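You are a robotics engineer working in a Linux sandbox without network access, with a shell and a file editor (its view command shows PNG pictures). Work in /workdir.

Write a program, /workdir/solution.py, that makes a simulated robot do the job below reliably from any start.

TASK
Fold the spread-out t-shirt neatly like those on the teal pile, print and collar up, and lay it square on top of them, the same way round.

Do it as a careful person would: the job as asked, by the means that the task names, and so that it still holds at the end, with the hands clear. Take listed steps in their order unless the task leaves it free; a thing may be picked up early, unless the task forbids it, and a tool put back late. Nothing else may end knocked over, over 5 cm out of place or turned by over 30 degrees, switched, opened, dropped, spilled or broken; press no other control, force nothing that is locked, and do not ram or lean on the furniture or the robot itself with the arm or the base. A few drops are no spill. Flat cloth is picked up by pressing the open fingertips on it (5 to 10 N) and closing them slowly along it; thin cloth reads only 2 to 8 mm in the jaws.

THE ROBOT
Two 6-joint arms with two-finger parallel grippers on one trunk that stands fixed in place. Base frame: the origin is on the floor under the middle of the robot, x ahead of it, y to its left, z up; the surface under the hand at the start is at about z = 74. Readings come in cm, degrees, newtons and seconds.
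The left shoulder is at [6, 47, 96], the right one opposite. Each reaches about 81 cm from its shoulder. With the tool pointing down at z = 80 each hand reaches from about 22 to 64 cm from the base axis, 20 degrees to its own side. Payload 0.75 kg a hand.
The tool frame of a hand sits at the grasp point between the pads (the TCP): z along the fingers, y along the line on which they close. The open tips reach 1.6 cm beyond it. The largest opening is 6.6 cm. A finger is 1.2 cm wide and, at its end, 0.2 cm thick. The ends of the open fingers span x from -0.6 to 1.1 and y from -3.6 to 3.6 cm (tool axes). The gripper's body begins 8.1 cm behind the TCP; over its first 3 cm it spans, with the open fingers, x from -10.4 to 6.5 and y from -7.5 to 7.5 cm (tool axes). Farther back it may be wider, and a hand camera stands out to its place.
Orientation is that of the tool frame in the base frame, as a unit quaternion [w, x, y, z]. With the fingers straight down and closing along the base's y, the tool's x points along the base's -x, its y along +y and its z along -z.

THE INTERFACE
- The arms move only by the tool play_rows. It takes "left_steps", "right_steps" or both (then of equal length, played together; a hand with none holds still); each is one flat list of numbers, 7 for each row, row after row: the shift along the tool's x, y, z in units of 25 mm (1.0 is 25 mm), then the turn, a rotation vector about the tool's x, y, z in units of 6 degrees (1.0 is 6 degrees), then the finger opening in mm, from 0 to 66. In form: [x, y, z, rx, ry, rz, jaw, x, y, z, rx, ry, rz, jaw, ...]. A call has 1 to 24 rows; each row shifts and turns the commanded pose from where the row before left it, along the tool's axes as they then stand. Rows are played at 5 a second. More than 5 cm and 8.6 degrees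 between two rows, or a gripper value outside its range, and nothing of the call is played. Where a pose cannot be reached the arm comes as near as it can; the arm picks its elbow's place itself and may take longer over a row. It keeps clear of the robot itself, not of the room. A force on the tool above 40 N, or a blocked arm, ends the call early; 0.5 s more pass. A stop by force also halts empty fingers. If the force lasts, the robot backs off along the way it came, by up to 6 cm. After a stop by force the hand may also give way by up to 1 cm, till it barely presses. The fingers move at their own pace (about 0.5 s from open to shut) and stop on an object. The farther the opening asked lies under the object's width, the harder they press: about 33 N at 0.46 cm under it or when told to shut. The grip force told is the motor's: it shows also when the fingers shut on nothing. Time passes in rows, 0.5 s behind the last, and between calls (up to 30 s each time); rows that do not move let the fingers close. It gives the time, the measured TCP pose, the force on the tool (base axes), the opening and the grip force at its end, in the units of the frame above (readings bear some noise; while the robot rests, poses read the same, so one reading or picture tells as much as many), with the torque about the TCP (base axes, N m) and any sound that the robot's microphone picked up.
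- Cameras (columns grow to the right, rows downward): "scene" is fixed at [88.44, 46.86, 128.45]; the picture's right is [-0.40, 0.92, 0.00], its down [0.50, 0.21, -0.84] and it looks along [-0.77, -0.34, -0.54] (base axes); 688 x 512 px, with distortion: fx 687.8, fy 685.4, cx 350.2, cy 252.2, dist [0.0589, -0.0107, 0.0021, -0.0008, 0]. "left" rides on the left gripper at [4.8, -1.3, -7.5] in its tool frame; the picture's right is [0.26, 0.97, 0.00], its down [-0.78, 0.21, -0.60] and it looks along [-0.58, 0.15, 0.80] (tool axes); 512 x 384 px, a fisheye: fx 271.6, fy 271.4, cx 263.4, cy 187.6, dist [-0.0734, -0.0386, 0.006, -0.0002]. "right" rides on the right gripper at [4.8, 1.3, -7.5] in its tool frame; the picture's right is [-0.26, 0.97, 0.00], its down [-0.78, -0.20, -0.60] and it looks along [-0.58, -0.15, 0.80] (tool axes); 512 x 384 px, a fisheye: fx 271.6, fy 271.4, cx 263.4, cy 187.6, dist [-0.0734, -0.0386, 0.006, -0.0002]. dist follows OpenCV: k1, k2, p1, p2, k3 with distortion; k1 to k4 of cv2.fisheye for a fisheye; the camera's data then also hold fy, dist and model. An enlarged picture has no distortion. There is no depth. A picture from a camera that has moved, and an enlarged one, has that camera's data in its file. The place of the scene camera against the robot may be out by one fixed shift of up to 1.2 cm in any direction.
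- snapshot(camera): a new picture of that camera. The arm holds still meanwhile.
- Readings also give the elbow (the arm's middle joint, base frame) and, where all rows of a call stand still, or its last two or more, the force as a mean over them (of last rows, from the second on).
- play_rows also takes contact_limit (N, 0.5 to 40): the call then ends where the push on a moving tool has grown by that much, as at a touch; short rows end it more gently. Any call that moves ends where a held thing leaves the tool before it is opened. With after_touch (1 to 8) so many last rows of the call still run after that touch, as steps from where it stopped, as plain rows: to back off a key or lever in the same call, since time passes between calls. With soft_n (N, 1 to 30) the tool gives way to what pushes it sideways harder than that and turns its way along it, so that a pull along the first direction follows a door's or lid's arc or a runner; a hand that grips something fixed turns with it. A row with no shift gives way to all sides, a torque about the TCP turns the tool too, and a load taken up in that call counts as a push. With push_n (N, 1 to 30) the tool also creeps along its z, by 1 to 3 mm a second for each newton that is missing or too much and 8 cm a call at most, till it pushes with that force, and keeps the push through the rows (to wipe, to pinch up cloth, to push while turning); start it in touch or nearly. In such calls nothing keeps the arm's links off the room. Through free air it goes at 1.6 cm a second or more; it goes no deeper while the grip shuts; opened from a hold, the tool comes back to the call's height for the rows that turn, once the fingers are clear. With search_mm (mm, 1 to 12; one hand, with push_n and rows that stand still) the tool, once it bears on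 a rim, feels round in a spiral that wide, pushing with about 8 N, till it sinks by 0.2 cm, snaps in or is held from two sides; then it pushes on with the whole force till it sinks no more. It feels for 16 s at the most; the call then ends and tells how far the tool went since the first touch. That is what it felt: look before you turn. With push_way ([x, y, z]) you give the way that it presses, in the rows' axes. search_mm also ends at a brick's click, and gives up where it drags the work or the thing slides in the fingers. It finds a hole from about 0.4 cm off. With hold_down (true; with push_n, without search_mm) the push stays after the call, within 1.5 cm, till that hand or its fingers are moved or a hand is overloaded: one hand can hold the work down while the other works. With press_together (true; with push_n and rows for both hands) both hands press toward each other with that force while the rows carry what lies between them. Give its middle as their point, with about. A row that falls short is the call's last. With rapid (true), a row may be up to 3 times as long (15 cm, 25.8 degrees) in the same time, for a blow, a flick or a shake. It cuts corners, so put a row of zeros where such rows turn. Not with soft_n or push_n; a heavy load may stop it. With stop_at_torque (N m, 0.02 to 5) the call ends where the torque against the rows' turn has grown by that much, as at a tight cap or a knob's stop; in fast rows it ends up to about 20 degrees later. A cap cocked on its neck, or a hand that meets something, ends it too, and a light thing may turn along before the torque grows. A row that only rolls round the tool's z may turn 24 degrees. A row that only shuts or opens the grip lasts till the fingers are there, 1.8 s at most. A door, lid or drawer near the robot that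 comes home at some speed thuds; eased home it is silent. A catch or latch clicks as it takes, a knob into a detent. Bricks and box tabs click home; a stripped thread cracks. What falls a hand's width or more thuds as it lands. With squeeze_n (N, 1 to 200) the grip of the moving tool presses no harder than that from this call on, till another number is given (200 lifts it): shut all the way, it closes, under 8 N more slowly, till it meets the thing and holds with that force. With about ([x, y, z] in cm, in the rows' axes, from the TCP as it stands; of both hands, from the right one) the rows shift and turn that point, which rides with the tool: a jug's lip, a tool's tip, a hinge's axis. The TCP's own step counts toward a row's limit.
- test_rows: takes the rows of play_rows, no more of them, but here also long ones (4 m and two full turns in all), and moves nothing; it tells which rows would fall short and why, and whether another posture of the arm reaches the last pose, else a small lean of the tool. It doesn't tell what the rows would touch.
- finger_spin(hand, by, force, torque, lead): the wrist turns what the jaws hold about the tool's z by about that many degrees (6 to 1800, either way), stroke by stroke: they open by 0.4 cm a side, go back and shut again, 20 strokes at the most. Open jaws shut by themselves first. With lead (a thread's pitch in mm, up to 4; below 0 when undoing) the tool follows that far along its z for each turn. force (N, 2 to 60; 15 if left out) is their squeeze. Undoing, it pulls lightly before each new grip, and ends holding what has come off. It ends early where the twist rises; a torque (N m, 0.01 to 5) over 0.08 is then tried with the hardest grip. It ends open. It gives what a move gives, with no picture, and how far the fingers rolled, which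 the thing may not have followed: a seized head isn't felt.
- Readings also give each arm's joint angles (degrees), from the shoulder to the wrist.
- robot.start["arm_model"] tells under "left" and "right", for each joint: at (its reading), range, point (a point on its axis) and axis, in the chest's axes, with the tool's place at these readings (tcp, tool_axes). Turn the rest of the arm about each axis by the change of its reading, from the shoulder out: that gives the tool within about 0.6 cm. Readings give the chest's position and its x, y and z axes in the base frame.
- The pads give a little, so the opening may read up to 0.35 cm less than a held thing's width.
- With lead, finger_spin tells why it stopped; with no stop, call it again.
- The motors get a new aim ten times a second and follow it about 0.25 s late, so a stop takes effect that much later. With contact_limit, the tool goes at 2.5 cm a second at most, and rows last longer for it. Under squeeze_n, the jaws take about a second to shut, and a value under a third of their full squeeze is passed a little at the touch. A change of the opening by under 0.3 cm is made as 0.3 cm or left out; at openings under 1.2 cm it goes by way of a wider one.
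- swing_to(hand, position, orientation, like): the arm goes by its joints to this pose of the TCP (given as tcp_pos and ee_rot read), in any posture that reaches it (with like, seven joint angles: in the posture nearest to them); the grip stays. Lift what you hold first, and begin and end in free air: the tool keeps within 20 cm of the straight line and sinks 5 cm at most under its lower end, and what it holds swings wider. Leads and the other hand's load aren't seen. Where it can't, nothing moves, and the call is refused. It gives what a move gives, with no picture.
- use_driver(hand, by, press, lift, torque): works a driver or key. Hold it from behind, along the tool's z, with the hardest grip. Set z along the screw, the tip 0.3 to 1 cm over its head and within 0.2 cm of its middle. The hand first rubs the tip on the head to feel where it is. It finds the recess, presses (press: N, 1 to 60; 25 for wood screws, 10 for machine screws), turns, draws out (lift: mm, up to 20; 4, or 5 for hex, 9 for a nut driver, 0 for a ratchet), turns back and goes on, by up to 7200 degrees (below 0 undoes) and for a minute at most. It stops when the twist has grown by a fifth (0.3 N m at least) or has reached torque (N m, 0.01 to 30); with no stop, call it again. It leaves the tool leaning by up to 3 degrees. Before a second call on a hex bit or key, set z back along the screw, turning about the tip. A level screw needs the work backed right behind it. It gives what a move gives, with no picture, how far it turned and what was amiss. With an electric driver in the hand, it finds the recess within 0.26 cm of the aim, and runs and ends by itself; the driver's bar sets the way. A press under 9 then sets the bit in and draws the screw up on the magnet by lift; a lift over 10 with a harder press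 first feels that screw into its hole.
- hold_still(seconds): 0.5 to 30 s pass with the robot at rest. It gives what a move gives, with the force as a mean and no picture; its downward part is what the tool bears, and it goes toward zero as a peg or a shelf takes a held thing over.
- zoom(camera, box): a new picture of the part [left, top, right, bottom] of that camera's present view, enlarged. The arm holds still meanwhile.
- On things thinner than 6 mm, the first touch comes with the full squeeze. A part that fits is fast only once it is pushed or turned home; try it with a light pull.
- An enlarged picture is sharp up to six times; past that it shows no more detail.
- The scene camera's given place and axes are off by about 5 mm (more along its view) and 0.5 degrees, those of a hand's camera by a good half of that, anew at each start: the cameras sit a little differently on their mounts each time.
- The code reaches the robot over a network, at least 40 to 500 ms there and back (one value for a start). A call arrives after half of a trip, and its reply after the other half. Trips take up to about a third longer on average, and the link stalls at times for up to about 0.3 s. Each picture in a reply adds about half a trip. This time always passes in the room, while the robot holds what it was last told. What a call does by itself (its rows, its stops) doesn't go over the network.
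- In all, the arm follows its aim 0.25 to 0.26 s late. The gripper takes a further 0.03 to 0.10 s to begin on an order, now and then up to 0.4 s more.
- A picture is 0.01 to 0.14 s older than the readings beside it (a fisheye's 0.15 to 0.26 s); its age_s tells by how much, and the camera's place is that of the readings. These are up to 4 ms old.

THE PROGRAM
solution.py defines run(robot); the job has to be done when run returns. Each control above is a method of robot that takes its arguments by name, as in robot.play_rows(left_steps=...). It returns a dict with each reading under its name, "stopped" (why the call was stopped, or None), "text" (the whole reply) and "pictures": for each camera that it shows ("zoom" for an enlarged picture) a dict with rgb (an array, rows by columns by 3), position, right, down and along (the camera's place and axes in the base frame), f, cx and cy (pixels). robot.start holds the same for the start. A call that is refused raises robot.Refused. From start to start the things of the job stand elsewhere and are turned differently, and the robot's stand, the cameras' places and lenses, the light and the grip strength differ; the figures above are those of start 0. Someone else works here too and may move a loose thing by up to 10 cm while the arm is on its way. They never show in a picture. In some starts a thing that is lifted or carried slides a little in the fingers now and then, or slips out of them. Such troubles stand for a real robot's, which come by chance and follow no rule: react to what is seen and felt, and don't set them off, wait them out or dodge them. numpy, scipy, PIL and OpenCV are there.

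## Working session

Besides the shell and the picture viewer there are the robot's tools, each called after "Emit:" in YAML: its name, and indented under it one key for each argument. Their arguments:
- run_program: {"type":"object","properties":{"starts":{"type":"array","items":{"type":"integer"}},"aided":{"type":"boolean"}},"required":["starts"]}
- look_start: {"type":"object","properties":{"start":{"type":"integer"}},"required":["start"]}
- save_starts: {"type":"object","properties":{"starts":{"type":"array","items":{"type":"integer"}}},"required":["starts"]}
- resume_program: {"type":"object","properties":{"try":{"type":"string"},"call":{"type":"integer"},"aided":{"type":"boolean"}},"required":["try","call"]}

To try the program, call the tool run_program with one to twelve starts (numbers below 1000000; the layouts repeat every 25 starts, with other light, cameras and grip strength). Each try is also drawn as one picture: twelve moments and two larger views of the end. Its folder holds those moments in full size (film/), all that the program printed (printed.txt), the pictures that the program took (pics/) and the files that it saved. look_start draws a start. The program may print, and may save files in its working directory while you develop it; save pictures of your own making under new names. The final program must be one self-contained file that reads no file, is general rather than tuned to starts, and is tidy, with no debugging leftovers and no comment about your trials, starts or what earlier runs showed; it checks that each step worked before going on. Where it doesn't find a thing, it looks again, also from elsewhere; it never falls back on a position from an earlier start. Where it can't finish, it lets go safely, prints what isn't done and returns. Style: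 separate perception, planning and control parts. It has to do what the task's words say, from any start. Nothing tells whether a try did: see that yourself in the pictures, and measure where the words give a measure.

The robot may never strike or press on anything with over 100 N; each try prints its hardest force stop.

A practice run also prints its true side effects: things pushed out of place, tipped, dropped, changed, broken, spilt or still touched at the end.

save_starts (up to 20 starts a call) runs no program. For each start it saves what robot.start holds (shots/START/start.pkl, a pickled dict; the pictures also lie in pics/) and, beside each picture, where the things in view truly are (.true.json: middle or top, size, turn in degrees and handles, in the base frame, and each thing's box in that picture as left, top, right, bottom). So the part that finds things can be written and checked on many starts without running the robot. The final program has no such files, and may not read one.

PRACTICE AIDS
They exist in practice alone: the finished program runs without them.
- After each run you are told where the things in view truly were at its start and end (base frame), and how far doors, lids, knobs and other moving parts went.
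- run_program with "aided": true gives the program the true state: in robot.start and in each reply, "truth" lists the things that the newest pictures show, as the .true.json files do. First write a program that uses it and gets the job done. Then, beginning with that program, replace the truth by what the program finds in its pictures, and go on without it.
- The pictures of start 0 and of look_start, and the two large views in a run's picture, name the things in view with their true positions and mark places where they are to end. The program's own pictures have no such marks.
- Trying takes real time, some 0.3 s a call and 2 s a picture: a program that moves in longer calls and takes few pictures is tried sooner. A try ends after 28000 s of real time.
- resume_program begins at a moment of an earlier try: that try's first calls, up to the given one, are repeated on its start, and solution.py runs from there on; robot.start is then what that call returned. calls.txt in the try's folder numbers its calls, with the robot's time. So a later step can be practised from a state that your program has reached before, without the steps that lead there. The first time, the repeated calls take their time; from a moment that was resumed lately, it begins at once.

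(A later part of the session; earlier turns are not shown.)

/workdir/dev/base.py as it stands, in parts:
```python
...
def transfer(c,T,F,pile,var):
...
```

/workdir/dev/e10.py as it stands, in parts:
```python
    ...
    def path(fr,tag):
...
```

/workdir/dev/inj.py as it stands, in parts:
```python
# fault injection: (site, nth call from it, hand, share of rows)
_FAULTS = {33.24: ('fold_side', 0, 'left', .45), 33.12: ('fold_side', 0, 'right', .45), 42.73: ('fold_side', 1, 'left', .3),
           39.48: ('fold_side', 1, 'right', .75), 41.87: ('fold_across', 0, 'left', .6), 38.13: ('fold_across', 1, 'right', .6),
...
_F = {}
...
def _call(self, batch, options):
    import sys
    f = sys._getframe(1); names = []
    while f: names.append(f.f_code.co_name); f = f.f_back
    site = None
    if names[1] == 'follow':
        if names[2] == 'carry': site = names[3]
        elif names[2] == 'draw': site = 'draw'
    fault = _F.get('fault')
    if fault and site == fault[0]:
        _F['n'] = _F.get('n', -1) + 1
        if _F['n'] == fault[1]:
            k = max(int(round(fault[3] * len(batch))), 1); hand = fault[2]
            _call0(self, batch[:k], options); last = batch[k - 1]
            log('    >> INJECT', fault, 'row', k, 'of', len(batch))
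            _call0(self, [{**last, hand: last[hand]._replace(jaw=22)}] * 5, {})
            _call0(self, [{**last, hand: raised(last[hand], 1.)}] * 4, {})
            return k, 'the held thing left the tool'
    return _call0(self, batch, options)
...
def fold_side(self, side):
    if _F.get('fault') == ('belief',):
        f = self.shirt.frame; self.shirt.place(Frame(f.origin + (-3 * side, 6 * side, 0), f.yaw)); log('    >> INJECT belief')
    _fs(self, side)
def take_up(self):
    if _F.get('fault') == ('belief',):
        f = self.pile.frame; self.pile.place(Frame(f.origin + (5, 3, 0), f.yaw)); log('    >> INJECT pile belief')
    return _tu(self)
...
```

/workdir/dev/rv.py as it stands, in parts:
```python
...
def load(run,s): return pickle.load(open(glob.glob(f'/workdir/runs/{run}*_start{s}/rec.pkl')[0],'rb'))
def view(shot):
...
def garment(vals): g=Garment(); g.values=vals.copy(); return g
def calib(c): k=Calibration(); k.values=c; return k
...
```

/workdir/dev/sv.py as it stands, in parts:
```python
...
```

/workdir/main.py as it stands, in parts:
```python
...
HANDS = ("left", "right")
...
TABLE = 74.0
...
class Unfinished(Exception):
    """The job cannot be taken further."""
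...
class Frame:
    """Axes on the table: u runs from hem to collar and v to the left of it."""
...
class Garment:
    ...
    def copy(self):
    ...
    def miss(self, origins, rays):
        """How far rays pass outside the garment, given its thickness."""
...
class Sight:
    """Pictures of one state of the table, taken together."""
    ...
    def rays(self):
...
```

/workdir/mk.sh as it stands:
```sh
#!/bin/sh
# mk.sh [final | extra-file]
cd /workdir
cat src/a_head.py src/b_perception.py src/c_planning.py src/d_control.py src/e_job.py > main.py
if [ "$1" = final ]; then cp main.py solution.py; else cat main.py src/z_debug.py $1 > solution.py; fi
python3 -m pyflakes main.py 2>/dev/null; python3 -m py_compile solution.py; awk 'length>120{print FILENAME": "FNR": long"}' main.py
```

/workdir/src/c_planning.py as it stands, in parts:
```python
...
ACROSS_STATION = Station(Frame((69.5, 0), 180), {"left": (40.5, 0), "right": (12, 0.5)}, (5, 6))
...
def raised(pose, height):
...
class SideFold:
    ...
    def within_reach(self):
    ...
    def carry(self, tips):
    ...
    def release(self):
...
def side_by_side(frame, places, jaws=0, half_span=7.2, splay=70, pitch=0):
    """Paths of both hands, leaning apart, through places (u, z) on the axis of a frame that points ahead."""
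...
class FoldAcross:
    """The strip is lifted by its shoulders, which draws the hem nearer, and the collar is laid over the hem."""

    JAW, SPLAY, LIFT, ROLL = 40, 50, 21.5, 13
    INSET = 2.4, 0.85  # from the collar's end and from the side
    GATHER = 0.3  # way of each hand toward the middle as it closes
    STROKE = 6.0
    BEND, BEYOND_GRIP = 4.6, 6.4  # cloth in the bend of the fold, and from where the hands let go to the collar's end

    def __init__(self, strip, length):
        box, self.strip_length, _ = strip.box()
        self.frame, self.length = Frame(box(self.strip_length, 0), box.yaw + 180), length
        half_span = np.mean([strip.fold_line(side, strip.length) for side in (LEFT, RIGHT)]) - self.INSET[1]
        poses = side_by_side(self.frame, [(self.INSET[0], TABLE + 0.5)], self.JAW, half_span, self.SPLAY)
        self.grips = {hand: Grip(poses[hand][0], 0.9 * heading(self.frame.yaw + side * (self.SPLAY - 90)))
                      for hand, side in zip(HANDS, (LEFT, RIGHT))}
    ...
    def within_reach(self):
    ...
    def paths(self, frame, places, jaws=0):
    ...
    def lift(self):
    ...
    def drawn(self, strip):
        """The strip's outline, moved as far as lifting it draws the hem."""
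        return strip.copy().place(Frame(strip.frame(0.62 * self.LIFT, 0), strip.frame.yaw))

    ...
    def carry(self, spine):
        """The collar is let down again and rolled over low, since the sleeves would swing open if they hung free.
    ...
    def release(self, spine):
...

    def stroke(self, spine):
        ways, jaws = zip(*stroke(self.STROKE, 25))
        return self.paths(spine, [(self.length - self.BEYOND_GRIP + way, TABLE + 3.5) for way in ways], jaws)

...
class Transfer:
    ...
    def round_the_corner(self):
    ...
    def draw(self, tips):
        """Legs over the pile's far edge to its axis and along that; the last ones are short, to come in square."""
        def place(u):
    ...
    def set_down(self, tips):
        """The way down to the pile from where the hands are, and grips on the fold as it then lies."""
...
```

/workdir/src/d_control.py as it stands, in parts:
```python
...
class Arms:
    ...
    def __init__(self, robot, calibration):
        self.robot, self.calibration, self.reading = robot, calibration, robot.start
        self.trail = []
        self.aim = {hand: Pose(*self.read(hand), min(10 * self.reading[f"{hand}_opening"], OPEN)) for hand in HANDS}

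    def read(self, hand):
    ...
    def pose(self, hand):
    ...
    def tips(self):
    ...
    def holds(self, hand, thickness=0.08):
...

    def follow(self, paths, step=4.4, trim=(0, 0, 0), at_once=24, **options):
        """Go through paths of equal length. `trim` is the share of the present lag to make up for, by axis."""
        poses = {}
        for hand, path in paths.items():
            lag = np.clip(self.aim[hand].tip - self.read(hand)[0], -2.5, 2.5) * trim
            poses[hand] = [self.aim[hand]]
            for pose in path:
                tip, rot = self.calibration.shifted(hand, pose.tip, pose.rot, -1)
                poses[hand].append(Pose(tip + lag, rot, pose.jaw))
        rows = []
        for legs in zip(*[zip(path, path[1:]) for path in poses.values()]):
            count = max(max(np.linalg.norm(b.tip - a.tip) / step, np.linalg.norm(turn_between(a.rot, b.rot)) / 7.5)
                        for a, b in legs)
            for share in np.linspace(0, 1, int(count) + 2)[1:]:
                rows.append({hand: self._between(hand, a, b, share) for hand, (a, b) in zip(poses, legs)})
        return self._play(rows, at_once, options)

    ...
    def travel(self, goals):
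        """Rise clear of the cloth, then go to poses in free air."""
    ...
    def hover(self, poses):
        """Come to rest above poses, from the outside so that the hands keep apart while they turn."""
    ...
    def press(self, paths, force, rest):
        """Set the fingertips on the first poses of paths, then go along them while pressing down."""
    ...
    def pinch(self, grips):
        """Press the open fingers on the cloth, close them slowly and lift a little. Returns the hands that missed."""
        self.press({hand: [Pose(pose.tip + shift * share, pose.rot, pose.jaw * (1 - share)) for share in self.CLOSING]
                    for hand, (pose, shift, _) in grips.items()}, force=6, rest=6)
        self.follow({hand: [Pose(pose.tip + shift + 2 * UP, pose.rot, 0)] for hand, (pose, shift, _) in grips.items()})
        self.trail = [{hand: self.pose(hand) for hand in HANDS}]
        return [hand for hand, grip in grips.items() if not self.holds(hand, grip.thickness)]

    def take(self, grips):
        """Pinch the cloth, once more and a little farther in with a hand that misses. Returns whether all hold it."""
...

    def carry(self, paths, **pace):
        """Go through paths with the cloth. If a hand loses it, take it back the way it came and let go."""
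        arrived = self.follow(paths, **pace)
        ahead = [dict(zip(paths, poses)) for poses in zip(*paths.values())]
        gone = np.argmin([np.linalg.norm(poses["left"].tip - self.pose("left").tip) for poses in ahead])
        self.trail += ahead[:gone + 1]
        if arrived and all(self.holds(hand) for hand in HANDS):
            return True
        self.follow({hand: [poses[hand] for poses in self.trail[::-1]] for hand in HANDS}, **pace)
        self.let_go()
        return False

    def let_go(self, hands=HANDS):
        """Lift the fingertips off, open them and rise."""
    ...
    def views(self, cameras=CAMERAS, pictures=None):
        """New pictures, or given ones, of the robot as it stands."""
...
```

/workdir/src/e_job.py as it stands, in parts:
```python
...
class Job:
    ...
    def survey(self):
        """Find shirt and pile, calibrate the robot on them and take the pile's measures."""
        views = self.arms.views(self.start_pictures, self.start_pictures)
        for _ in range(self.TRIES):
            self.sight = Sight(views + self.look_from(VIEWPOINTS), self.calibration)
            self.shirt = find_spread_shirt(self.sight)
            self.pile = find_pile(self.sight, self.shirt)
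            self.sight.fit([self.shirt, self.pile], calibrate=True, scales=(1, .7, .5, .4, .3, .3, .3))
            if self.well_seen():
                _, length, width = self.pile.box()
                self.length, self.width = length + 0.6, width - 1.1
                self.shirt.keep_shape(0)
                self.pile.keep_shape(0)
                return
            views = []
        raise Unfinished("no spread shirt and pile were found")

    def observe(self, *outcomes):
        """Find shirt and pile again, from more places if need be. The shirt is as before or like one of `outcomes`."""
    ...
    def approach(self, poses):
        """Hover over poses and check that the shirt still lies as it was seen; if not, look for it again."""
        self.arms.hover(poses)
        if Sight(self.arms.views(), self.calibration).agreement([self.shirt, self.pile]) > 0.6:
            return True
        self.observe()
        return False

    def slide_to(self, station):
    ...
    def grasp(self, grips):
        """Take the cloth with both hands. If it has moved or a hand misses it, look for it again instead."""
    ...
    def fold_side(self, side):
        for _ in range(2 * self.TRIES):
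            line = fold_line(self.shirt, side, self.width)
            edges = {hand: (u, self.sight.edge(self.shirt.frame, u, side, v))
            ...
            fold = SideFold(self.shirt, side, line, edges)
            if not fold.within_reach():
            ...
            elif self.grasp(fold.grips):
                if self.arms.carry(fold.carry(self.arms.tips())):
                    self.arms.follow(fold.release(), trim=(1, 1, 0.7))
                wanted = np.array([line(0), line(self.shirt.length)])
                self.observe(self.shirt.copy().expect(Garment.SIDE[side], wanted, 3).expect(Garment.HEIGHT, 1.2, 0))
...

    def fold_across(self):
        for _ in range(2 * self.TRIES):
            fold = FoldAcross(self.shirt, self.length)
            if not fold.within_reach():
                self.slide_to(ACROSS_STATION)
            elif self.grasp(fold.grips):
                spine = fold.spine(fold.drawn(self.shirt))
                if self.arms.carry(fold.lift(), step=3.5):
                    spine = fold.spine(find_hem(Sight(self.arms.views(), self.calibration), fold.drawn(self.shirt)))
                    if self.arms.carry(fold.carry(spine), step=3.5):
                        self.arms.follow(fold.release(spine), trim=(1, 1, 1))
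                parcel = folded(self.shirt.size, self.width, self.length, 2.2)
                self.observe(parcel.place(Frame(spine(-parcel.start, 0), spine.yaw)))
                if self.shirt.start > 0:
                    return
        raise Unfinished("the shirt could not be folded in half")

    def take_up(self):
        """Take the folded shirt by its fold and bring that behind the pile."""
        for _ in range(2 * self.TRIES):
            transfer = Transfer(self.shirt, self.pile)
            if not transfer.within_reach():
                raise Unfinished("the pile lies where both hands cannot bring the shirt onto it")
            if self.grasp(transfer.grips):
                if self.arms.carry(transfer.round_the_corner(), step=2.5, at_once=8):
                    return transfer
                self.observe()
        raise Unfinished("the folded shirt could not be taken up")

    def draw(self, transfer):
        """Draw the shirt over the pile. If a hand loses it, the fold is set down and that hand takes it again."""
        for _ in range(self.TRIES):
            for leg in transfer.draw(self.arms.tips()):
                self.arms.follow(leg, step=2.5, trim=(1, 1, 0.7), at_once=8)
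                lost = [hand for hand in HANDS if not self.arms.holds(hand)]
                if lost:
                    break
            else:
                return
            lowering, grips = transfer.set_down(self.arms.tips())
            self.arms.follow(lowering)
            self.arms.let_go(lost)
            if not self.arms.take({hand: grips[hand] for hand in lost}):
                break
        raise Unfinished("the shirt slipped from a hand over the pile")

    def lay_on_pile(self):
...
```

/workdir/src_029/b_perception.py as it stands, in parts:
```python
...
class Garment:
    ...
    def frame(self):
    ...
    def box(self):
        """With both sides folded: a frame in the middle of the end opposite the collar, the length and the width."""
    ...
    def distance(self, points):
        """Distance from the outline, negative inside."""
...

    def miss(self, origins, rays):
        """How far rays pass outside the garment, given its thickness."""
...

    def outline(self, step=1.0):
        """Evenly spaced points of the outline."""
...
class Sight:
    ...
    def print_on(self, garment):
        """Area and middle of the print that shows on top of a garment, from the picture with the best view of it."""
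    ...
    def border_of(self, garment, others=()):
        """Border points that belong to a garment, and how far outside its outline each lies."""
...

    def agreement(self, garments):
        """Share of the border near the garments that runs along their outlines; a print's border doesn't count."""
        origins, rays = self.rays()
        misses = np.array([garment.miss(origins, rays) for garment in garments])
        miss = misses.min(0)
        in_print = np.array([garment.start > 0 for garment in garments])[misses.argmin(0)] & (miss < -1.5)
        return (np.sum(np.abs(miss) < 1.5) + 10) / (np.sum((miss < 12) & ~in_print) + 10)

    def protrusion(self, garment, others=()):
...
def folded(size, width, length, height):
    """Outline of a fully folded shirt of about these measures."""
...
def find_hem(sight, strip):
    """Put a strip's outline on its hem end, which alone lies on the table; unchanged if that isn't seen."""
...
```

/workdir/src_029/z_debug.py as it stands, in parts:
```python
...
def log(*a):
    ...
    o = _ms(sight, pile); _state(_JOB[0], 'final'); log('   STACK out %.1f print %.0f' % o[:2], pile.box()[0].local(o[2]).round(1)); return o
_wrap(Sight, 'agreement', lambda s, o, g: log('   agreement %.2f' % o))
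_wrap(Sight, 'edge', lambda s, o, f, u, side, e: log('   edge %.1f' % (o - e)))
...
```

View /workdir/pics/s_odd.png

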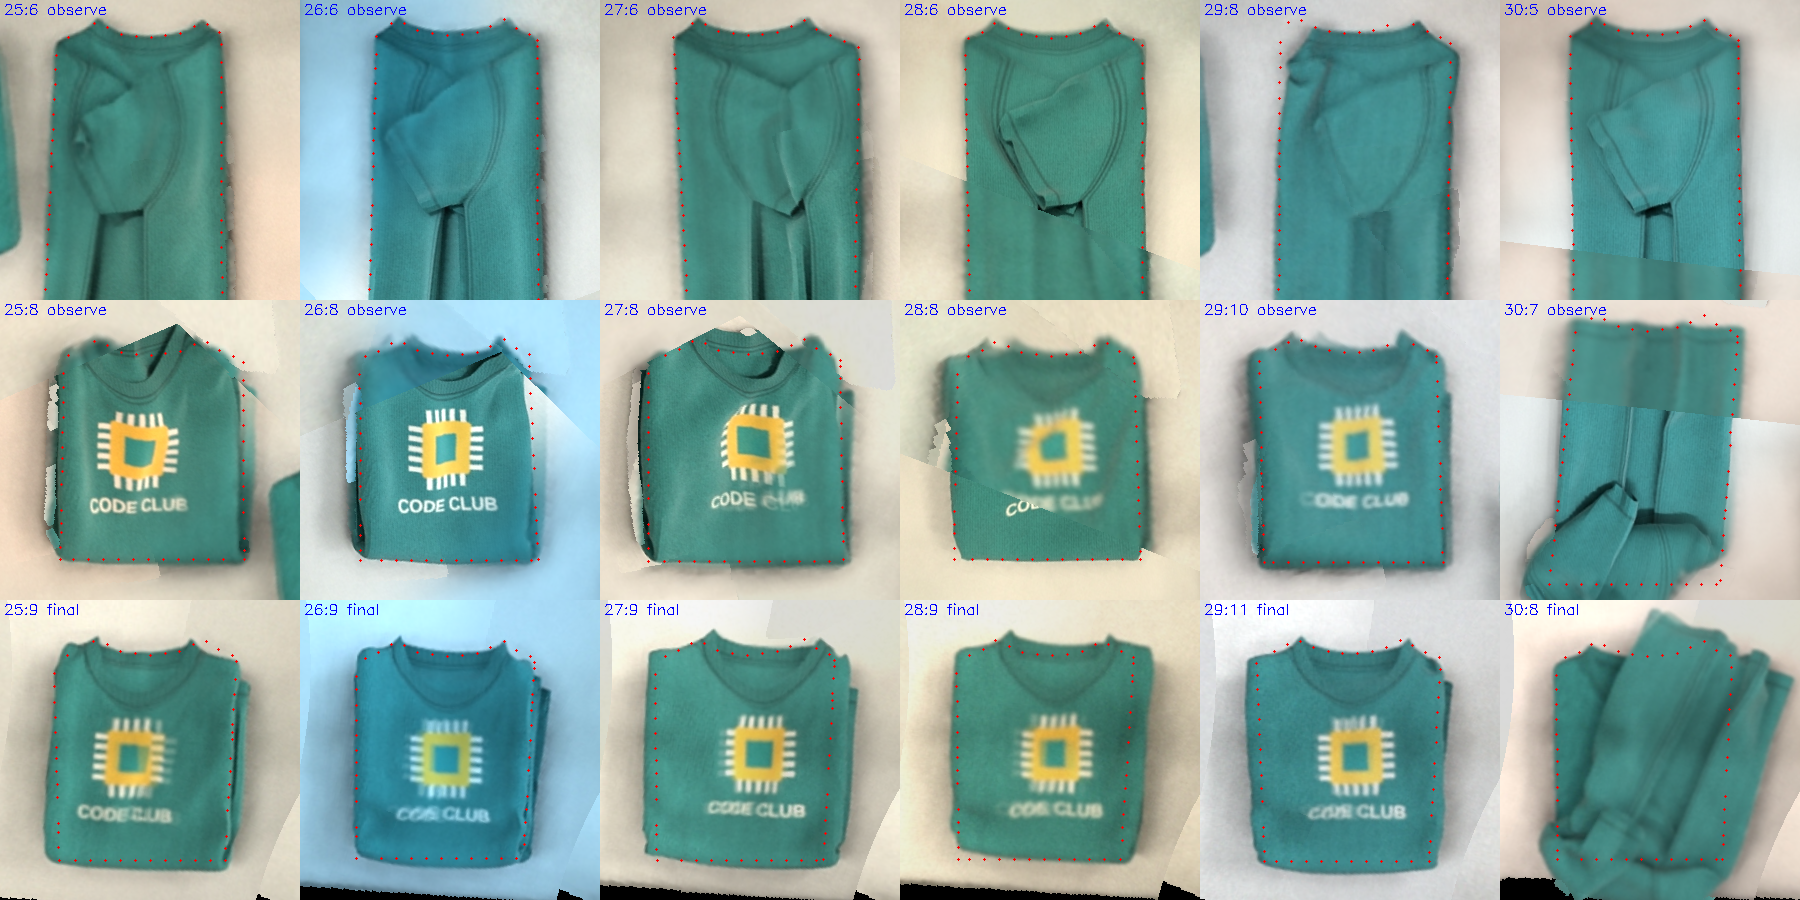

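View /workdir/pics/s_even.png

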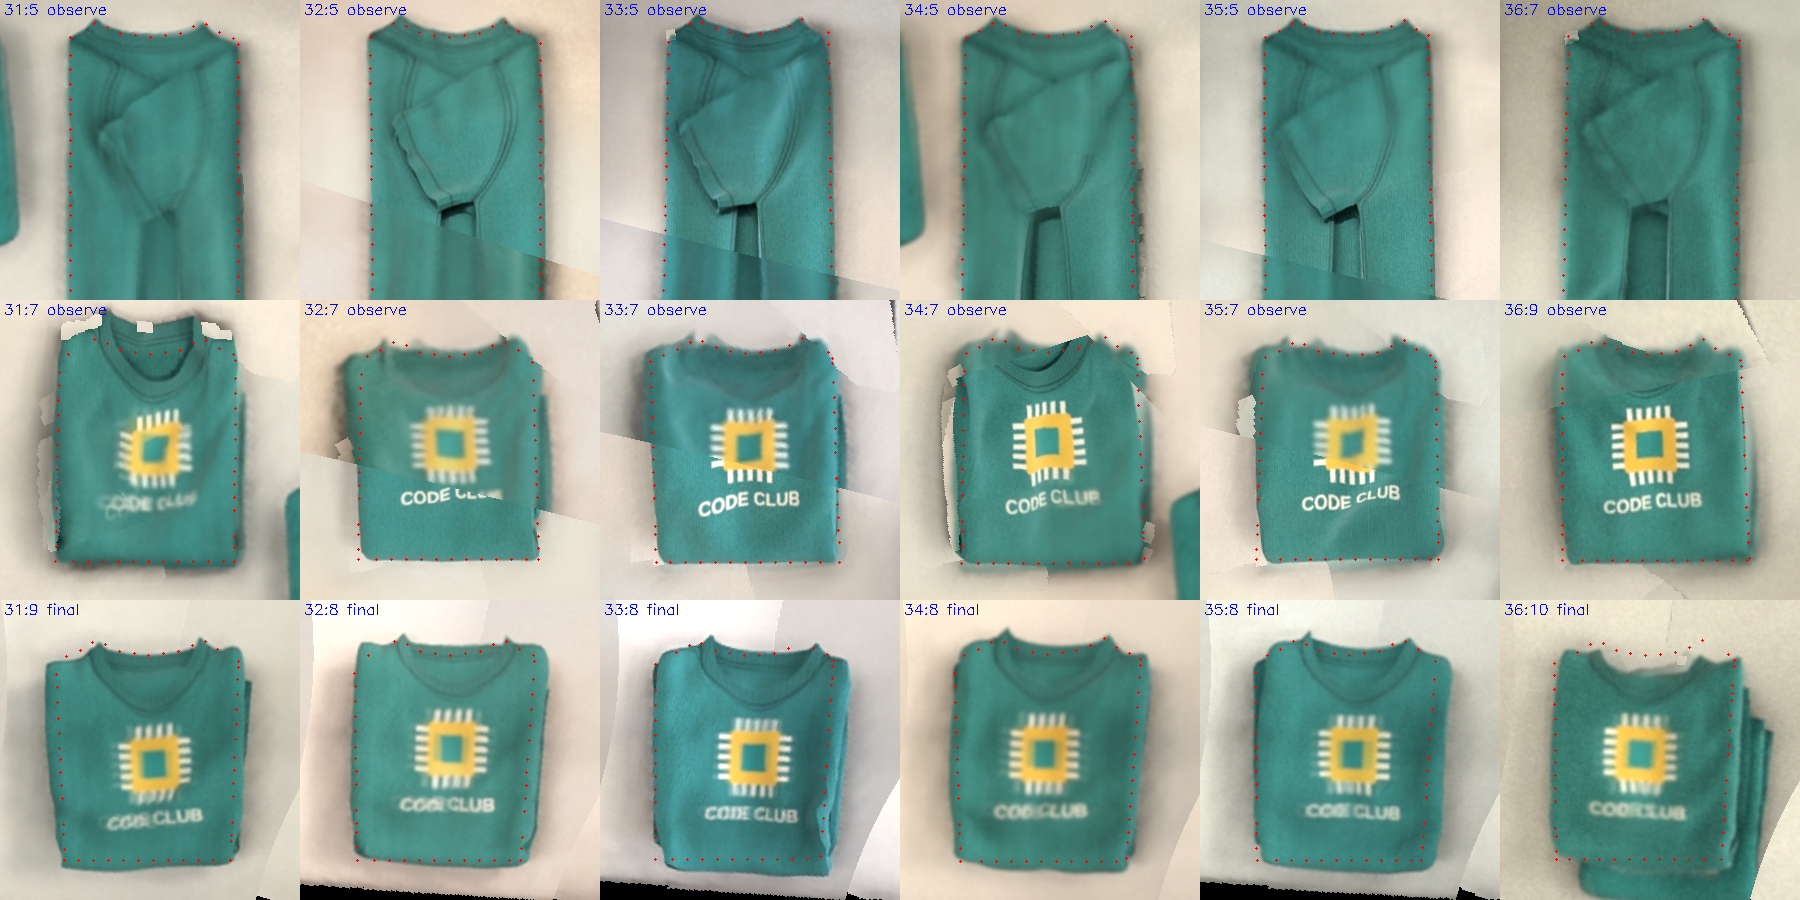

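View /workdir/runs/030_start30/film.png

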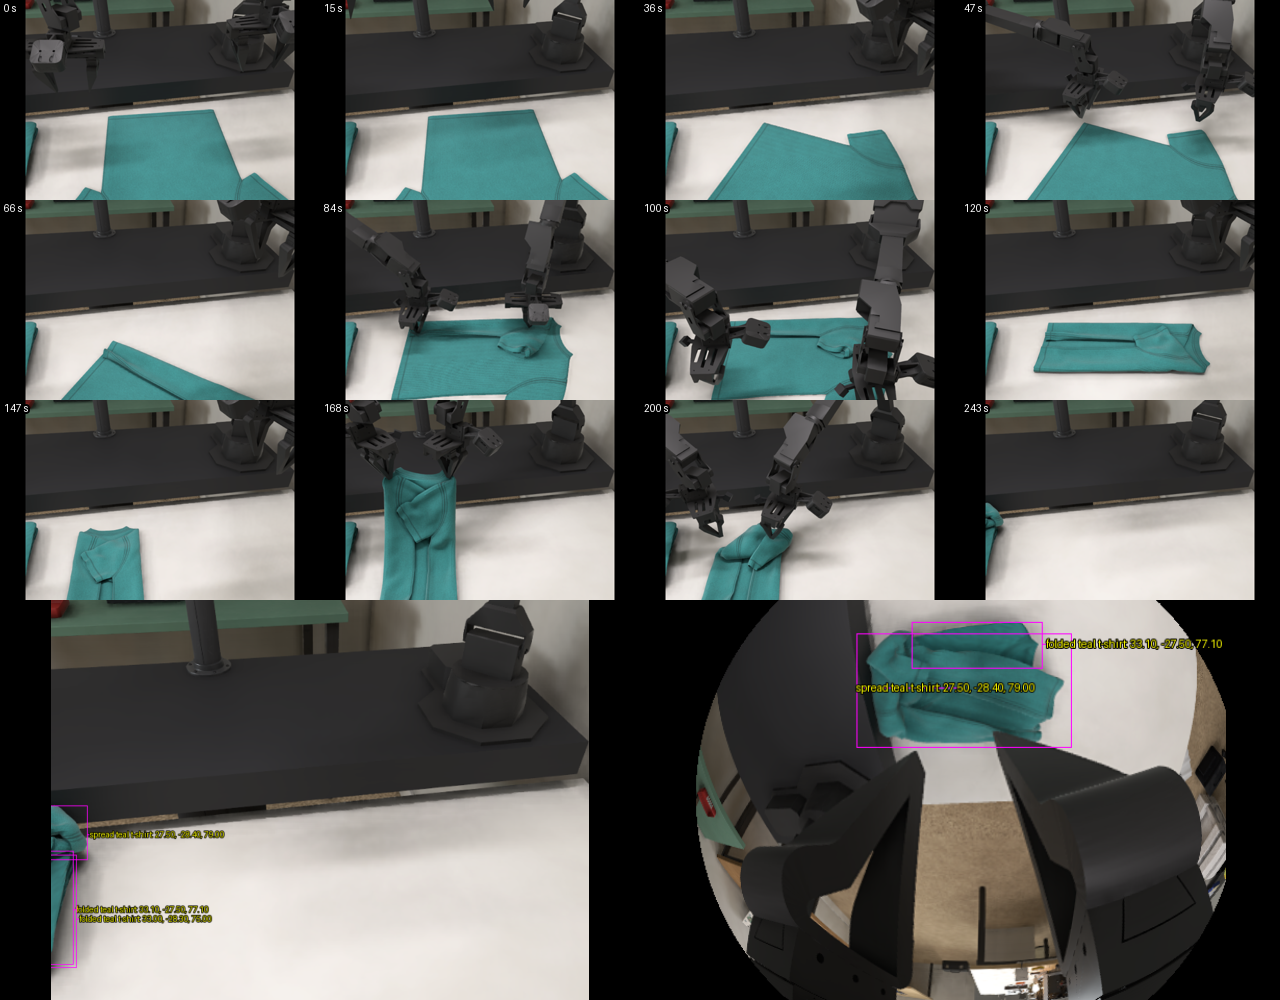

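```bash
cd /workdir && cat dev/rv.py | head -40; cat dev/rs.py; cat dev/x2.py
```

```text
"""rv.py run starts state-indices [res] [cols]: top-down mosaics of the recorded states"""
import sys,pickle,glob
exec(open('/workdir/src/a_head.py').read()+open('/workdir/src/b_perception.py').read())
def load(run,s): return pickle.load(open(glob.glob(f'/workdir/runs/{run}*_start{s}/rec.pkl')[0],'rb'))
def view(shot):
    n,cam,p,pose,truth=shot; p=dict(p); p['rgb']=cv2.imdecode(p['rgb'],1); v=View(cam,p,pose); v.rgb=p['rgb']; return v
def garment(vals): g=Garment(); g.values=vals.copy(); return g
def calib(c): k=Calibration(); k.values=c; return k
def mosaic(views,cal,F,ur,vr,z,res):
    us=np.arange(ur[1],ur[0],-res); vs=np.arange(vr[1],vr[0],-res); U,V=np.meshgrid(us,vs,indexing='ij')
    pts=F.origin+U.reshape(-1,1)*F.u+V.reshape(-1,1)*F.v+z*UP; acc=0; ws=1e-12
    for v in views:
        im=np.stack([v.sample(v.rgb[...,c].astype(np.float32),pts,cal) for c in (2,1,0)],-1)
        ok=v.sample(cv2.erode((v.labels!=0).astype(np.float32),np.ones((5,5))),pts,cal)>.99
        d=pts-v.position; r=np.linalg.norm(d,axis=1); w=ok*(v.lens[0,0]/r*(d[:,2]/r)**2)**10
        gain=190/np.percentile(v.rgb[...,1],85); acc=acc+im*w[:,None]*gain; ws=ws+w
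    return np.clip(acc/ws[:,None]*1.15,0,255).reshape(*U.shape,3).astype(np.uint8)
if __name__=='__main__':
    res=float(sys.argv[4]) if len(sys.argv)>4 else .2; ims=[]; idx=[int(i) for i in sys.argv[3].split(',')]; R=float(sys.argv[6]) if len(sys.argv)>6 else 28
    for s in sys.argv[2].split(','):
        st,rec=load(sys.argv[1],s)
        for i in idx:
            try: tag,n,gv,pv,c,T=rec['states'][i]
            except IndexError: ims.append(ims[0]*0); continue
            g=garment(pv if tag in('final','end') and 'shirt' in T and T['shirt']['centre'][2]>77 else gv); F=Frame(g.middle,g.frame.yaw)
            im=mosaic([view(x) for x in rec['shots'][n-6:n]],calib(c),F,(-R,R),(-R,R),g.top-.3+(1.5 if g.top>77 else 0),res)
            for q in F.local(g.outline(1.5)): cv2.circle(im,(int((R-q[1])/res),int((R-q[0])/res)),1,(0,0,255),-1)
            cv2.putText(im,f'{s}:{i} {tag}',(3,14),0,.5,(255,0,0),1); ims.append(im)
    cols=int(sys.argv[5]) if len(sys.argv)>5 else len(idx)
    while len(ims)%cols: ims.append(ims[0]*0)
    cv2.imwrite('/workdir/pics/s.png',np.vstack([np.hstack(ims[i:i+cols]) for i in range(0,len(ims),cols)]))
"""rs.py run start state-index: prints a suffix that restores the job's state"""
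import sys,re; sys.path.insert(0,'/workdir/dev')
from rv import *
st,rec=load(sys.argv[1],sys.argv[2]); tag,n,gv,pv,c,T=rec['states'][int(sys.argv[3])]
w,l=re.search(r'target (\S+) (\S+)',open(f'/workdir/runs/{sys.argv[1]}_start{sys.argv[2]}/log.txt').read()).groups()
print(f'''
def _restore(px):
    job = Job(px); job.calibration.values = {{k: np.array(v) for k, v in { {k:v.tolist() for k,v in c.items()} }.items()}}
    def make(vals):
        g = Garment(); g.values = np.array(vals); g.prior = g.values.copy(); g.spread[5:] = np.abs(g.values[5:]) < 60
        return g
    job.shirt = make({gv.tolist()}).keep_shape(2); job.pile = make({pv.tolist()}).keep_shape(0); job.width, job.length = {w}, {l}
    return job
def run(robot):
    px = _Proxy(robot); px.start = dict(robot.start, pictures={{}})
    job = _restore(px)
    try: _exp(job)
    except Exception: log(_tb.format_exc()); raise
    finally: _pk.dump((robot.start, _REC), open('rec.pkl', 'wb'))
''')
def _exp(job):
    a = job.arms; fold = FoldAcross(job.shirt, job.length); px = a.robot
    for h, path in fold.lift().items(): a.aim[h] = Pose(*job.calibration.shifted(h, path[-1].tip, path[-1].rot, -1), 0)
    spine = fold.spine(find_hem(Sight(a.views(), job.calibration), fold.drawn(job.shirt)))
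    s = spine.local(fold.frame(fold.INSET[0] + 0.7, 0))[0]; end = fold.length - fold.BEYOND_GRIP
    P = joined(fold.paths(spine, [(s, TABLE + 17), (s + 1, TABLE + 14), (s + 4, TABLE + 13), (s + 9, TABLE + 13)]),
               fold.steady(fold.paths(spine, [(4, TABLE + 14), (9, TABLE + 13), (end - 2, TABLE + 9), (end, TABLE + 4.5)]), spine))
    for i in range(8):
        a.follow({h: p[i:i+1] for h, p in P.items()}, step=3.5); a.views(('scene',)); log(px.truth['shirt']['own_corners'])
    a.follow(fold.release(spine), trim=(1, 1, 1)); a.views(('scene',))
    parcel = folded(job.shirt.size, job.width, job.length, 2.2)
    job.observe(parcel.place(Frame(spine(-parcel.start, 0), spine.yaw)))
```

```bash
cd /workdir && cat > dev/t14.py <<'E'
"""per-garment agreement at the approaches, with the pile where it is and displaced"""
import sys; sys.path.insert(0,'/workdir/dev')
from rv import *
def agree(sight,gs):
    o,r=sight.rays(); M=np.array([g.miss(o,r) for g in gs]); out=[]
    for i,g in enumerate(gs):
        m=M[i][(M.argmin(0)==i)]; m=m[(m<12)&~((g.start>0)&(m<-1.5))]
        out.append(((np.abs(m)<1.5).sum()+10)/(len(m)+10))
    return out,len(m)
for s in sys.argv[2].split(','):
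    st,rec=load(sys.argv[1],s); S=rec['states']; line=f'{s}: '
    for i,(tag,n,gv,pv,c,T) in enumerate(S):
        if tag not in('survey','observe'): continue
        si=Sight([view(x) for x in rec['shots'][n:n+3]],calib(c)); g,p=garment(gv),garment(pv)
        a,cnt=agree(si,[g,p]); line+=f' {a[0]:.2f}/{a[1]:.2f}({cnt})'
    line+=' | '
    for d in ((5,3),(0,-3),(0,3),(3,0),(-3,0),(2,2),(0,-8),(-8,0)):
        q=p.copy(); tag,n,gv,pv,c,T=[x for x in S if x[0]=='observe'][-1]; q.values[:2]+=d; line+=f' {agree(si,[garment(gv),q])[0][1]:.2f}'
    print(line)
E
python3 dev/t14.py 029 25,26,27,28,29,30,31,32,33,34,35,36; python3 dev/sv.py 029 25,26,28,29 -5,-4,-3 448 3
```

```text
25:  0.98/1.00(126) 1.00/1.00(91) 1.00/1.00(103) 1.00/1.00(22) 1.00/1.00(106) 0.96/1.00(208) 1.00/1.00(179) |  0.26 0.98 0.55 0.78 0.58 0.20 0.71 0.59
26:  0.97/1.00(111) 1.00/1.00(83) 1.00/1.00(72) 0.92/1.00(31) 0.99/1.00(108) 1.00/1.00(151) 1.00/1.00(93) |  0.38 1.00 0.61 1.00 0.61 0.37 0.67 0.39
27:  0.97/1.00(79) 0.97/1.00(93) 1.00/1.00(64) 1.00/1.00(12) 1.00/1.00(92) 0.98/0.99(193) 0.95/1.00(123) |  0.49 0.83 0.66 0.86 0.52 0.54 0.56 0.32
28:  0.97/1.00(31) 0.99/1.00(7) 0.99/1.00(7) 0.98/1.00(17) 1.00/1.00(35) 1.00/1.00(89) 1.00/1.00(97) |  0.51 0.75 0.58 1.00 0.61 0.31 0.66 0.44
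29:  0.96/1.00(114) 1.00/1.00(84) 1.00/1.00(95) 1.00/1.00(115) 0.97/1.00(129) 0.99/1.00(137) 1.00/1.00(244) |  0.28 0.85 0.53 0.87 0.56 0.29 0.66 0.51
30:  0.94/1.00(46) 0.96/1.00(34) 1.00/1.00(26) 0.99/1.00(36) 0.97/1.00(50) 1.00/1.00(132) 1.00/1.00(89) |  0.38 1.00 0.59 0.97 0.57 0.46 0.81 0.46
31:  1.00/1.00(120) 0.98/1.00(119) 1.00/1.00(136) 1.00/1.00(122) 1.00/1.00(149) 0.95/1.00(217) 0.93/1.00(270) |  0.22 0.90 0.56 0.69 0.59 0.29 0.68 0.53
32:  0.97/1.00(41) 0.95/1.00(22) 1.00/1.00(33) 0.93/1.00(34) 0.98/1.00(27) 1.00/1.00(117) 1.00/1.00(86) |  0.27 0.83 0.57 0.80 0.70 0.33 0.41 0.47
33:  0.96/1.00(56) 0.95/1.00(18) 1.00/1.00(16) 1.00/1.00(16) 1.00/1.00(33) 1.00/1.00(128) 1.00/1.00(107) |  0.55 0.90 0.64 1.00 0.49 0.56 0.49 0.37
34:  0.99/1.00(112) 1.00/1.00(89) 1.00/1.00(98) 1.00/1.00(29) 1.00/0.96(119) 0.96/0.80(168) 1.00/0.90(213) |  0.33 0.74 0.67 0.56 0.48 0.38 0.55 0.47
35:  0.99/1.00(18) 1.00/1.00(5) 1.00/1.00(6) 1.00/1.00(5) 1.00/1.00(22) 1.00/1.00(96) 1.00/1.00(76) |  0.56 0.91 0.62 1.00 0.50 0.55 0.76 0.24
36:  0.97/1.00(132) 0.99/1.00(111) 1.00/1.00(109) 1.00/1.00(106) 1.00/1.00(97) 1.00/0.99(231) 1.00/0.96(196) |  0.32 0.96 0.59 0.66 0.58 0.26 0.74 0.51
```

View /workdir/pics/s.png

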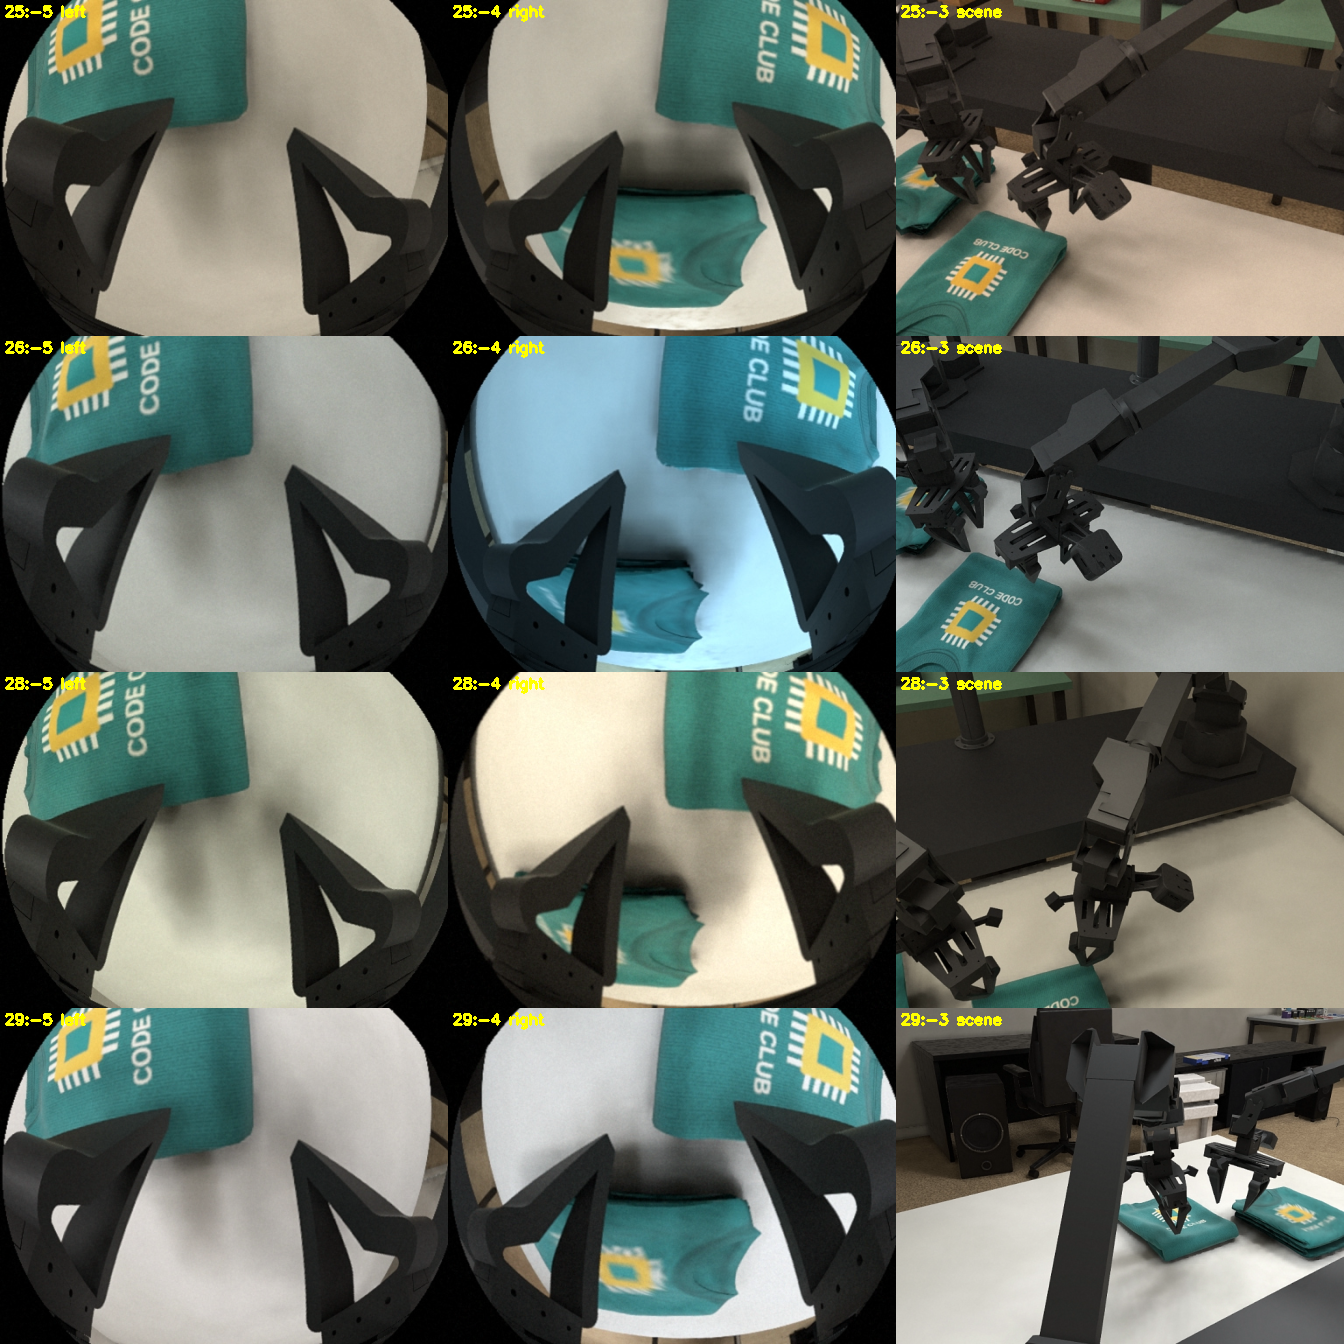

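```bash
cd /workdir && python3 - <<'E'
def sub(path, old, new):
    s=open(path).read(); assert s.count(old)==1,(path,old,s.count(old)); open(path,'w').write(s.replace(old,new))
P,C,D,J='src/b_perception.py','src/c_planning.py','src/d_control.py','src/e_job.py'
sub(P,'''    def agreement(self, garments):
        """Share of the border near the garments that runs along their outlines; a print's border doesn't count."""
        origins, rays = self.rays()
        misses = np.array([garment.miss(origins, rays) for garment in garments])
        miss = misses.min(0)
        in_print = np.array([garment.start > 0 for garment in garments])[misses.argmin(0)] & (miss < -1.5)
        return (np.sum(np.abs(miss) < 1.5) + 10) / (np.sum((miss < 12) & ~in_print) + 10)
''','''    def agreement(self, garment, others=()):
        """Share of the border near a garment that runs along its outline; a print's border doesn't count."""
        miss = self.border_of(garment, others)[1]
        if garment.start > 0:
            miss = miss[miss > -3.5]
        return (np.sum(np.abs(miss) < 1.5) + 10) / (len(miss) + 10)
''')
sub(P,'''    def miss(self, origins, rays):''','''    def gap(self, other):
        """How far two outlines lie apart at the most."""
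        return np.abs(self.distance(other.outline())).max()

    def miss(self, origins, rays):''')
sub(J,'''        """Hover over poses and check that the shirt still lies as it was seen; if not, look for it again."""
        self.arms.hover(poses)
        if Sight(self.arms.views(), self.calibration).agreement([self.shirt, self.pile]) > 0.6:
            return True
        self.observe()
        return False
''','''        """Hover over poses. Returns False, with their new places found, if shirt or pile have been moved."""
        self.arms.hover(poses)
        sight, shirt, pile = Sight(self.arms.views(), self.calibration), self.shirt, self.pile
        if min(sight.agreement(shirt, [pile]), sight.agreement(pile, [shirt])) < 0.85:
            self.observe()
            if max(shirt.gap(self.shirt), pile.gap(self.pile)) > 1.2:
                return False
            self.arms.hover(poses)
        return True
''')
sub(D,'''    def carry(self, paths, **pace):
        """Go through paths with the cloth. If a hand loses it, take it back the way it came and let go."""
        arrived = self.follow(paths, **pace)
        ahead = [dict(zip(paths, poses)) for poses in zip(*paths.values())]
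        gone = np.argmin([np.linalg.norm(poses["left"].tip - self.pose("left").tip) for poses in ahead])
        self.trail += ahead[:gone + 1]
        if arrived and all(self.holds(hand) for hand in HANDS):
            return True
        self.follow({hand: [poses[hand] for poses in self.trail[::-1]] for hand in HANDS}, **pace)
        self.let_go()
        return False
''','''    def carry(self, paths, **pace):
        """Go through paths with the cloth. Returns whether both hands got there with it."""
        return self.follow(paths, **pace) and not self.empty()

    def put_back(self, paths):
        """Go back along paths, from as far as the hands have come to where they took the cloth, and let go."""
        gone = np.argmin([np.linalg.norm(pose.tip - self.pose("left").tip) for pose in paths["left"]])
        self.follow({hand: path[gone::-1] + [self.taken[hand]] for hand, path in paths.items()}, step=3.5)
        self.let_go()
''')
sub(D,'''        self.trail = [{hand: self.pose(hand) for hand in HANDS}]
''','''        self.taken = {hand: self.pose(hand) for hand in HANDS}
''')
sub(D,'''        self.trail = []
''','''        self.taken = {}
''')
sub(D,'''    def follow(self, paths, step''','''    def empty(self):
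        return [hand for hand in HANDS if not self.holds(hand)]

    def follow(self, paths, step''')
sub(J,'''                if self.arms.carry(fold.carry(self.arms.tips())):
                    self.arms.follow(fold.release(), trim=(1, 1, 0.7))
''','''                arc = fold.carry(self.arms.tips())
                if self.arms.carry(arc):
                    self.arms.follow(fold.release(), trim=(1, 1, 0.7))
                else:
                    self.arms.put_back(arc)
''')
sub(J,'''    def fold_across(self):
        for _ in range(2 * self.TRIES):
            fold = FoldAcross(self.shirt, self.length)
            if not fold.within_reach():
                self.slide_to(ACROSS_STATION)
            elif self.grasp(fold.grips):
                spine = fold.spine(fold.drawn(self.shirt))
                if self.arms.carry(fold.lift(), step=3.5):
                    spine = fold.spine(find_hem(Sight(self.arms.views(), self.calibration), fold.drawn(self.shirt)))
                    if self.arms.carry(fold.carry(spine), step=3.5):
                        self.arms.follow(fold.release(spine), trim=(1, 1, 1))
                parcel = folded(self.shirt.size, self.width, self.length, 2.2)
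                self.observe(parcel.place(Frame(spine(-parcel.start, 0), spine.yaw)))
                if self.shirt.start > 0:
                    return
        raise Unfinished("the shirt could not be folded in half")
''','''    def fold_across(self):
        for _ in range(2 * self.TRIES):
            fold = FoldAcross(self.shirt, self.length)
            if not fold.within_reach():
                self.slide_to(ACROSS_STATION)
            elif self.grasp(fold.grips):
                if self.arms.carry(fold.lift(), step=3.5):
                    spine = fold.spine(find_hem(Sight(self.arms.views(), self.calibration), fold.drawn(self.shirt)))
                    if self.arms.carry(fold.carry(spine), step=3.5):
                        self.arms.follow(fold.release(spine), trim=(1, 1, 1))
                        self.check_parcel(spine)
                        return
                self.lay_out(fold)
        raise Unfinished("the shirt could not be folded in half")

    def lay_out(self, fold):
        """Undo a begun fold across: one hand holds the collar where it lay while the empty one pulls the hem out."""
        self.arms.follow(fold.back(9), step=3.5)
        if len(self.arms.empty()) == 1:
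            hand, = self.arms.empty()
            path = fold.pull()[hand]
            self.arms.travel({hand: raised(path[0], 7)})
            self.arms.press({hand: path}, force=3, rest=5)
            self.arms.travel({hand: raised(path[-1], 7)})
        self.arms.follow({hand: path for hand, path in fold.back(2).items() if self.arms.holds(hand)})
        self.arms.let_go()
        self.observe()

    def check_parcel(self, spine):
        """The folded shirt has to show its print and be about as large as those on the pile."""
        parcel = folded(self.shirt.size, self.width, self.length, 2.2)
        self.observe(parcel.place(Frame(spine(-parcel.start, 0), spine.yaw)))
        off = np.abs(np.subtract(self.shirt.box()[1:], self.pile.box()[1:])).max()
        if off > 3.5 or self.sight.print_on(self.shirt)[0] < 0.4 * self.sight.print_on(self.pile)[0]:
            raise Unfinished("the folded shirt isn't like those on the pile")
''')
sub(J,'''                if self.arms.carry(transfer.round_the_corner(), step=2.5, at_once=8):
                    return transfer
                self.observe()
''','''                way = transfer.round_the_corner()
                if self.arms.carry(way, step=2.5, at_once=8):
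                    return transfer
                self.arms.put_back(way)
                self.observe()
''')
sub(J,'''            for leg in transfer.draw(self.arms.tips()):
                self.arms.follow(leg, step=2.5, trim=(1, 1, 0.7), at_once=8)
                lost = [hand for hand in HANDS if not self.arms.holds(hand)]
                if lost:
                    break
            else:
                return
            lowering, grips = transfer.set_down(self.arms.tips())
            self.arms.follow(lowering)
            self.arms.let_go(lost)
            if not self.arms.take({hand: grips[hand] for hand in lost}):
                break
        raise Unfinished("the shirt slipped from a hand over the pile")
''','''            legs = transfer.draw(self.arms.tips())
            if all(self.arms.carry(leg, step=2.5, trim=(1, 1, 0.7), at_once=8) for leg in legs):
                return
            lowering, grips = transfer.set_down(self.arms.tips())
            self.arms.follow(lowering)
            for hand in self.arms.empty():
                self.arms.let_go([hand])
                if not self.arms.take({hand: grips[hand]}):
                    raise Unfinished("the shirt slipped from a hand over the pile")
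        raise Unfinished("the shirt could not be drawn onto the pile")
''')
sub(J,'length + 0.6, width - 1.1','length + 1.1, width - 1.1')
sub(C,'''    def stroke(self, spine):''','''    def back(self, height):
        """Both hands above where they took the collar."""
        return self.paths(self.frame, [(self.INSET[0] + 0.3, TABLE + height)])

    def pull(self):
        """For either hand, a fingertip's way on the strip that pulls the drawn hem out again."""
        start = self.strip_length - self.DRAWN - 8
        places = [(start + way, TABLE + 1) for way in np.linspace(0, self.DRAWN, 9)]
        return side_by_side(self.frame, places, 0, 2, self.SPLAY)

    def stroke(self, spine):''')
sub(C,'''    STROKE = 6.0
    BEND''','''    DRAWN, STROKE = 0.62 * LIFT, 6.0
    BEND''')
sub(C,'strip.frame(0.62 * self.LIFT, 0)','strip.frame(self.DRAWN, 0)')
sub('src/z_debug.py',"lambda s, o, g: log('   agreement","lambda s, o, *g: log('   agreement")
E
grep -n "def _play" -A16 src/d_control.py
```

```text
90:    def _play(self, rows, at_once, options):
91-        """Play rows, going on past those that fall short. False if a force, a loss or repeated stops ended it."""
92-        stops, pressing = 0, "push_n" in options
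93-        while rows:
94-            done, stopped = self._call(rows[:at_once], options)
95-            stops += done < len(rows[:at_once])
96-            if (stopped and not (pressing and "left the tool" in stopped)) or stops > 8:
97-                return False
98-            last, rows = rows[max(done - 1, 0)], rows[done:]
99-            if pressing and rows:
100-                sunk = {hand: self.aim[hand].tip[2] - pose.tip[2] for hand, pose in last.items()}
101-                rows = [{hand: raised(pose, sunk[hand]) for hand, pose in row.items()} for row in [last] * 2 + rows]
102-        return True
103-
104-    def travel(self, goals):
105-        """Rise clear of the cloth, then go to poses in free air."""
106-        paths = {}
```

```bash
cd /workdir && python3 - <<'E'
s=open('dev/inj.py').read()
a=s.index('_FAULTS = '); b=s.index('_F = {}')
s=s[:a]+'''_FAULTS = {33.24: ('fold_across', 0, 'left', .3), 33.12: ('fold_across', 0, 'right', .6), 42.73: ('fold_across', 0, 'left', 1),
           39.48: ('fold_across', 1, 'right', .25), 41.87: ('fold_across', 1, 'left', .45), 38.13: ('fold_across', 1, 'right', .6),
           34.11: ('fold_across', 1, 'left', .85), 35.16: ('take_up', 0, 'right', .9), 35.39: ('fold_side', 1, 'left', .6),
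           35.87: ('<genexpr>', 0, 'left', .2), 40.51: ('belief', (0, -4, 0)), 36.91: ('belief', (5, 3, 0))}
'''+s[b:]
s=s.replace("        elif names[2] == 'draw': site = 'draw'\n","").replace("if _F.get('fault') == ('belief',):\n        f = self.shirt","if 0:\n        f = self.shirt").replace("_F.get('fault') == ('belief',)","_F.get('fault', [0])[0] == 'belief'").replace("f.origin + (5, 3, 0)","f.origin + _F['fault'][1]")
open('dev/inj.py','w').write(s)
E
./mk.sh dev/inj.py && python3 dev/mock.py | grep -v "^call"; python3 dev/mock.py | grep limit
```

```text
Stopped: the shirt doesn't lie print up on the pile. Not done: lay it on the pile.
time 168.90000000000006 calls 71
Stopped: the shirt doesn't lie print up on the pile. Not done: lay it on the pile.
time 170.80000000000004 calls 72
```

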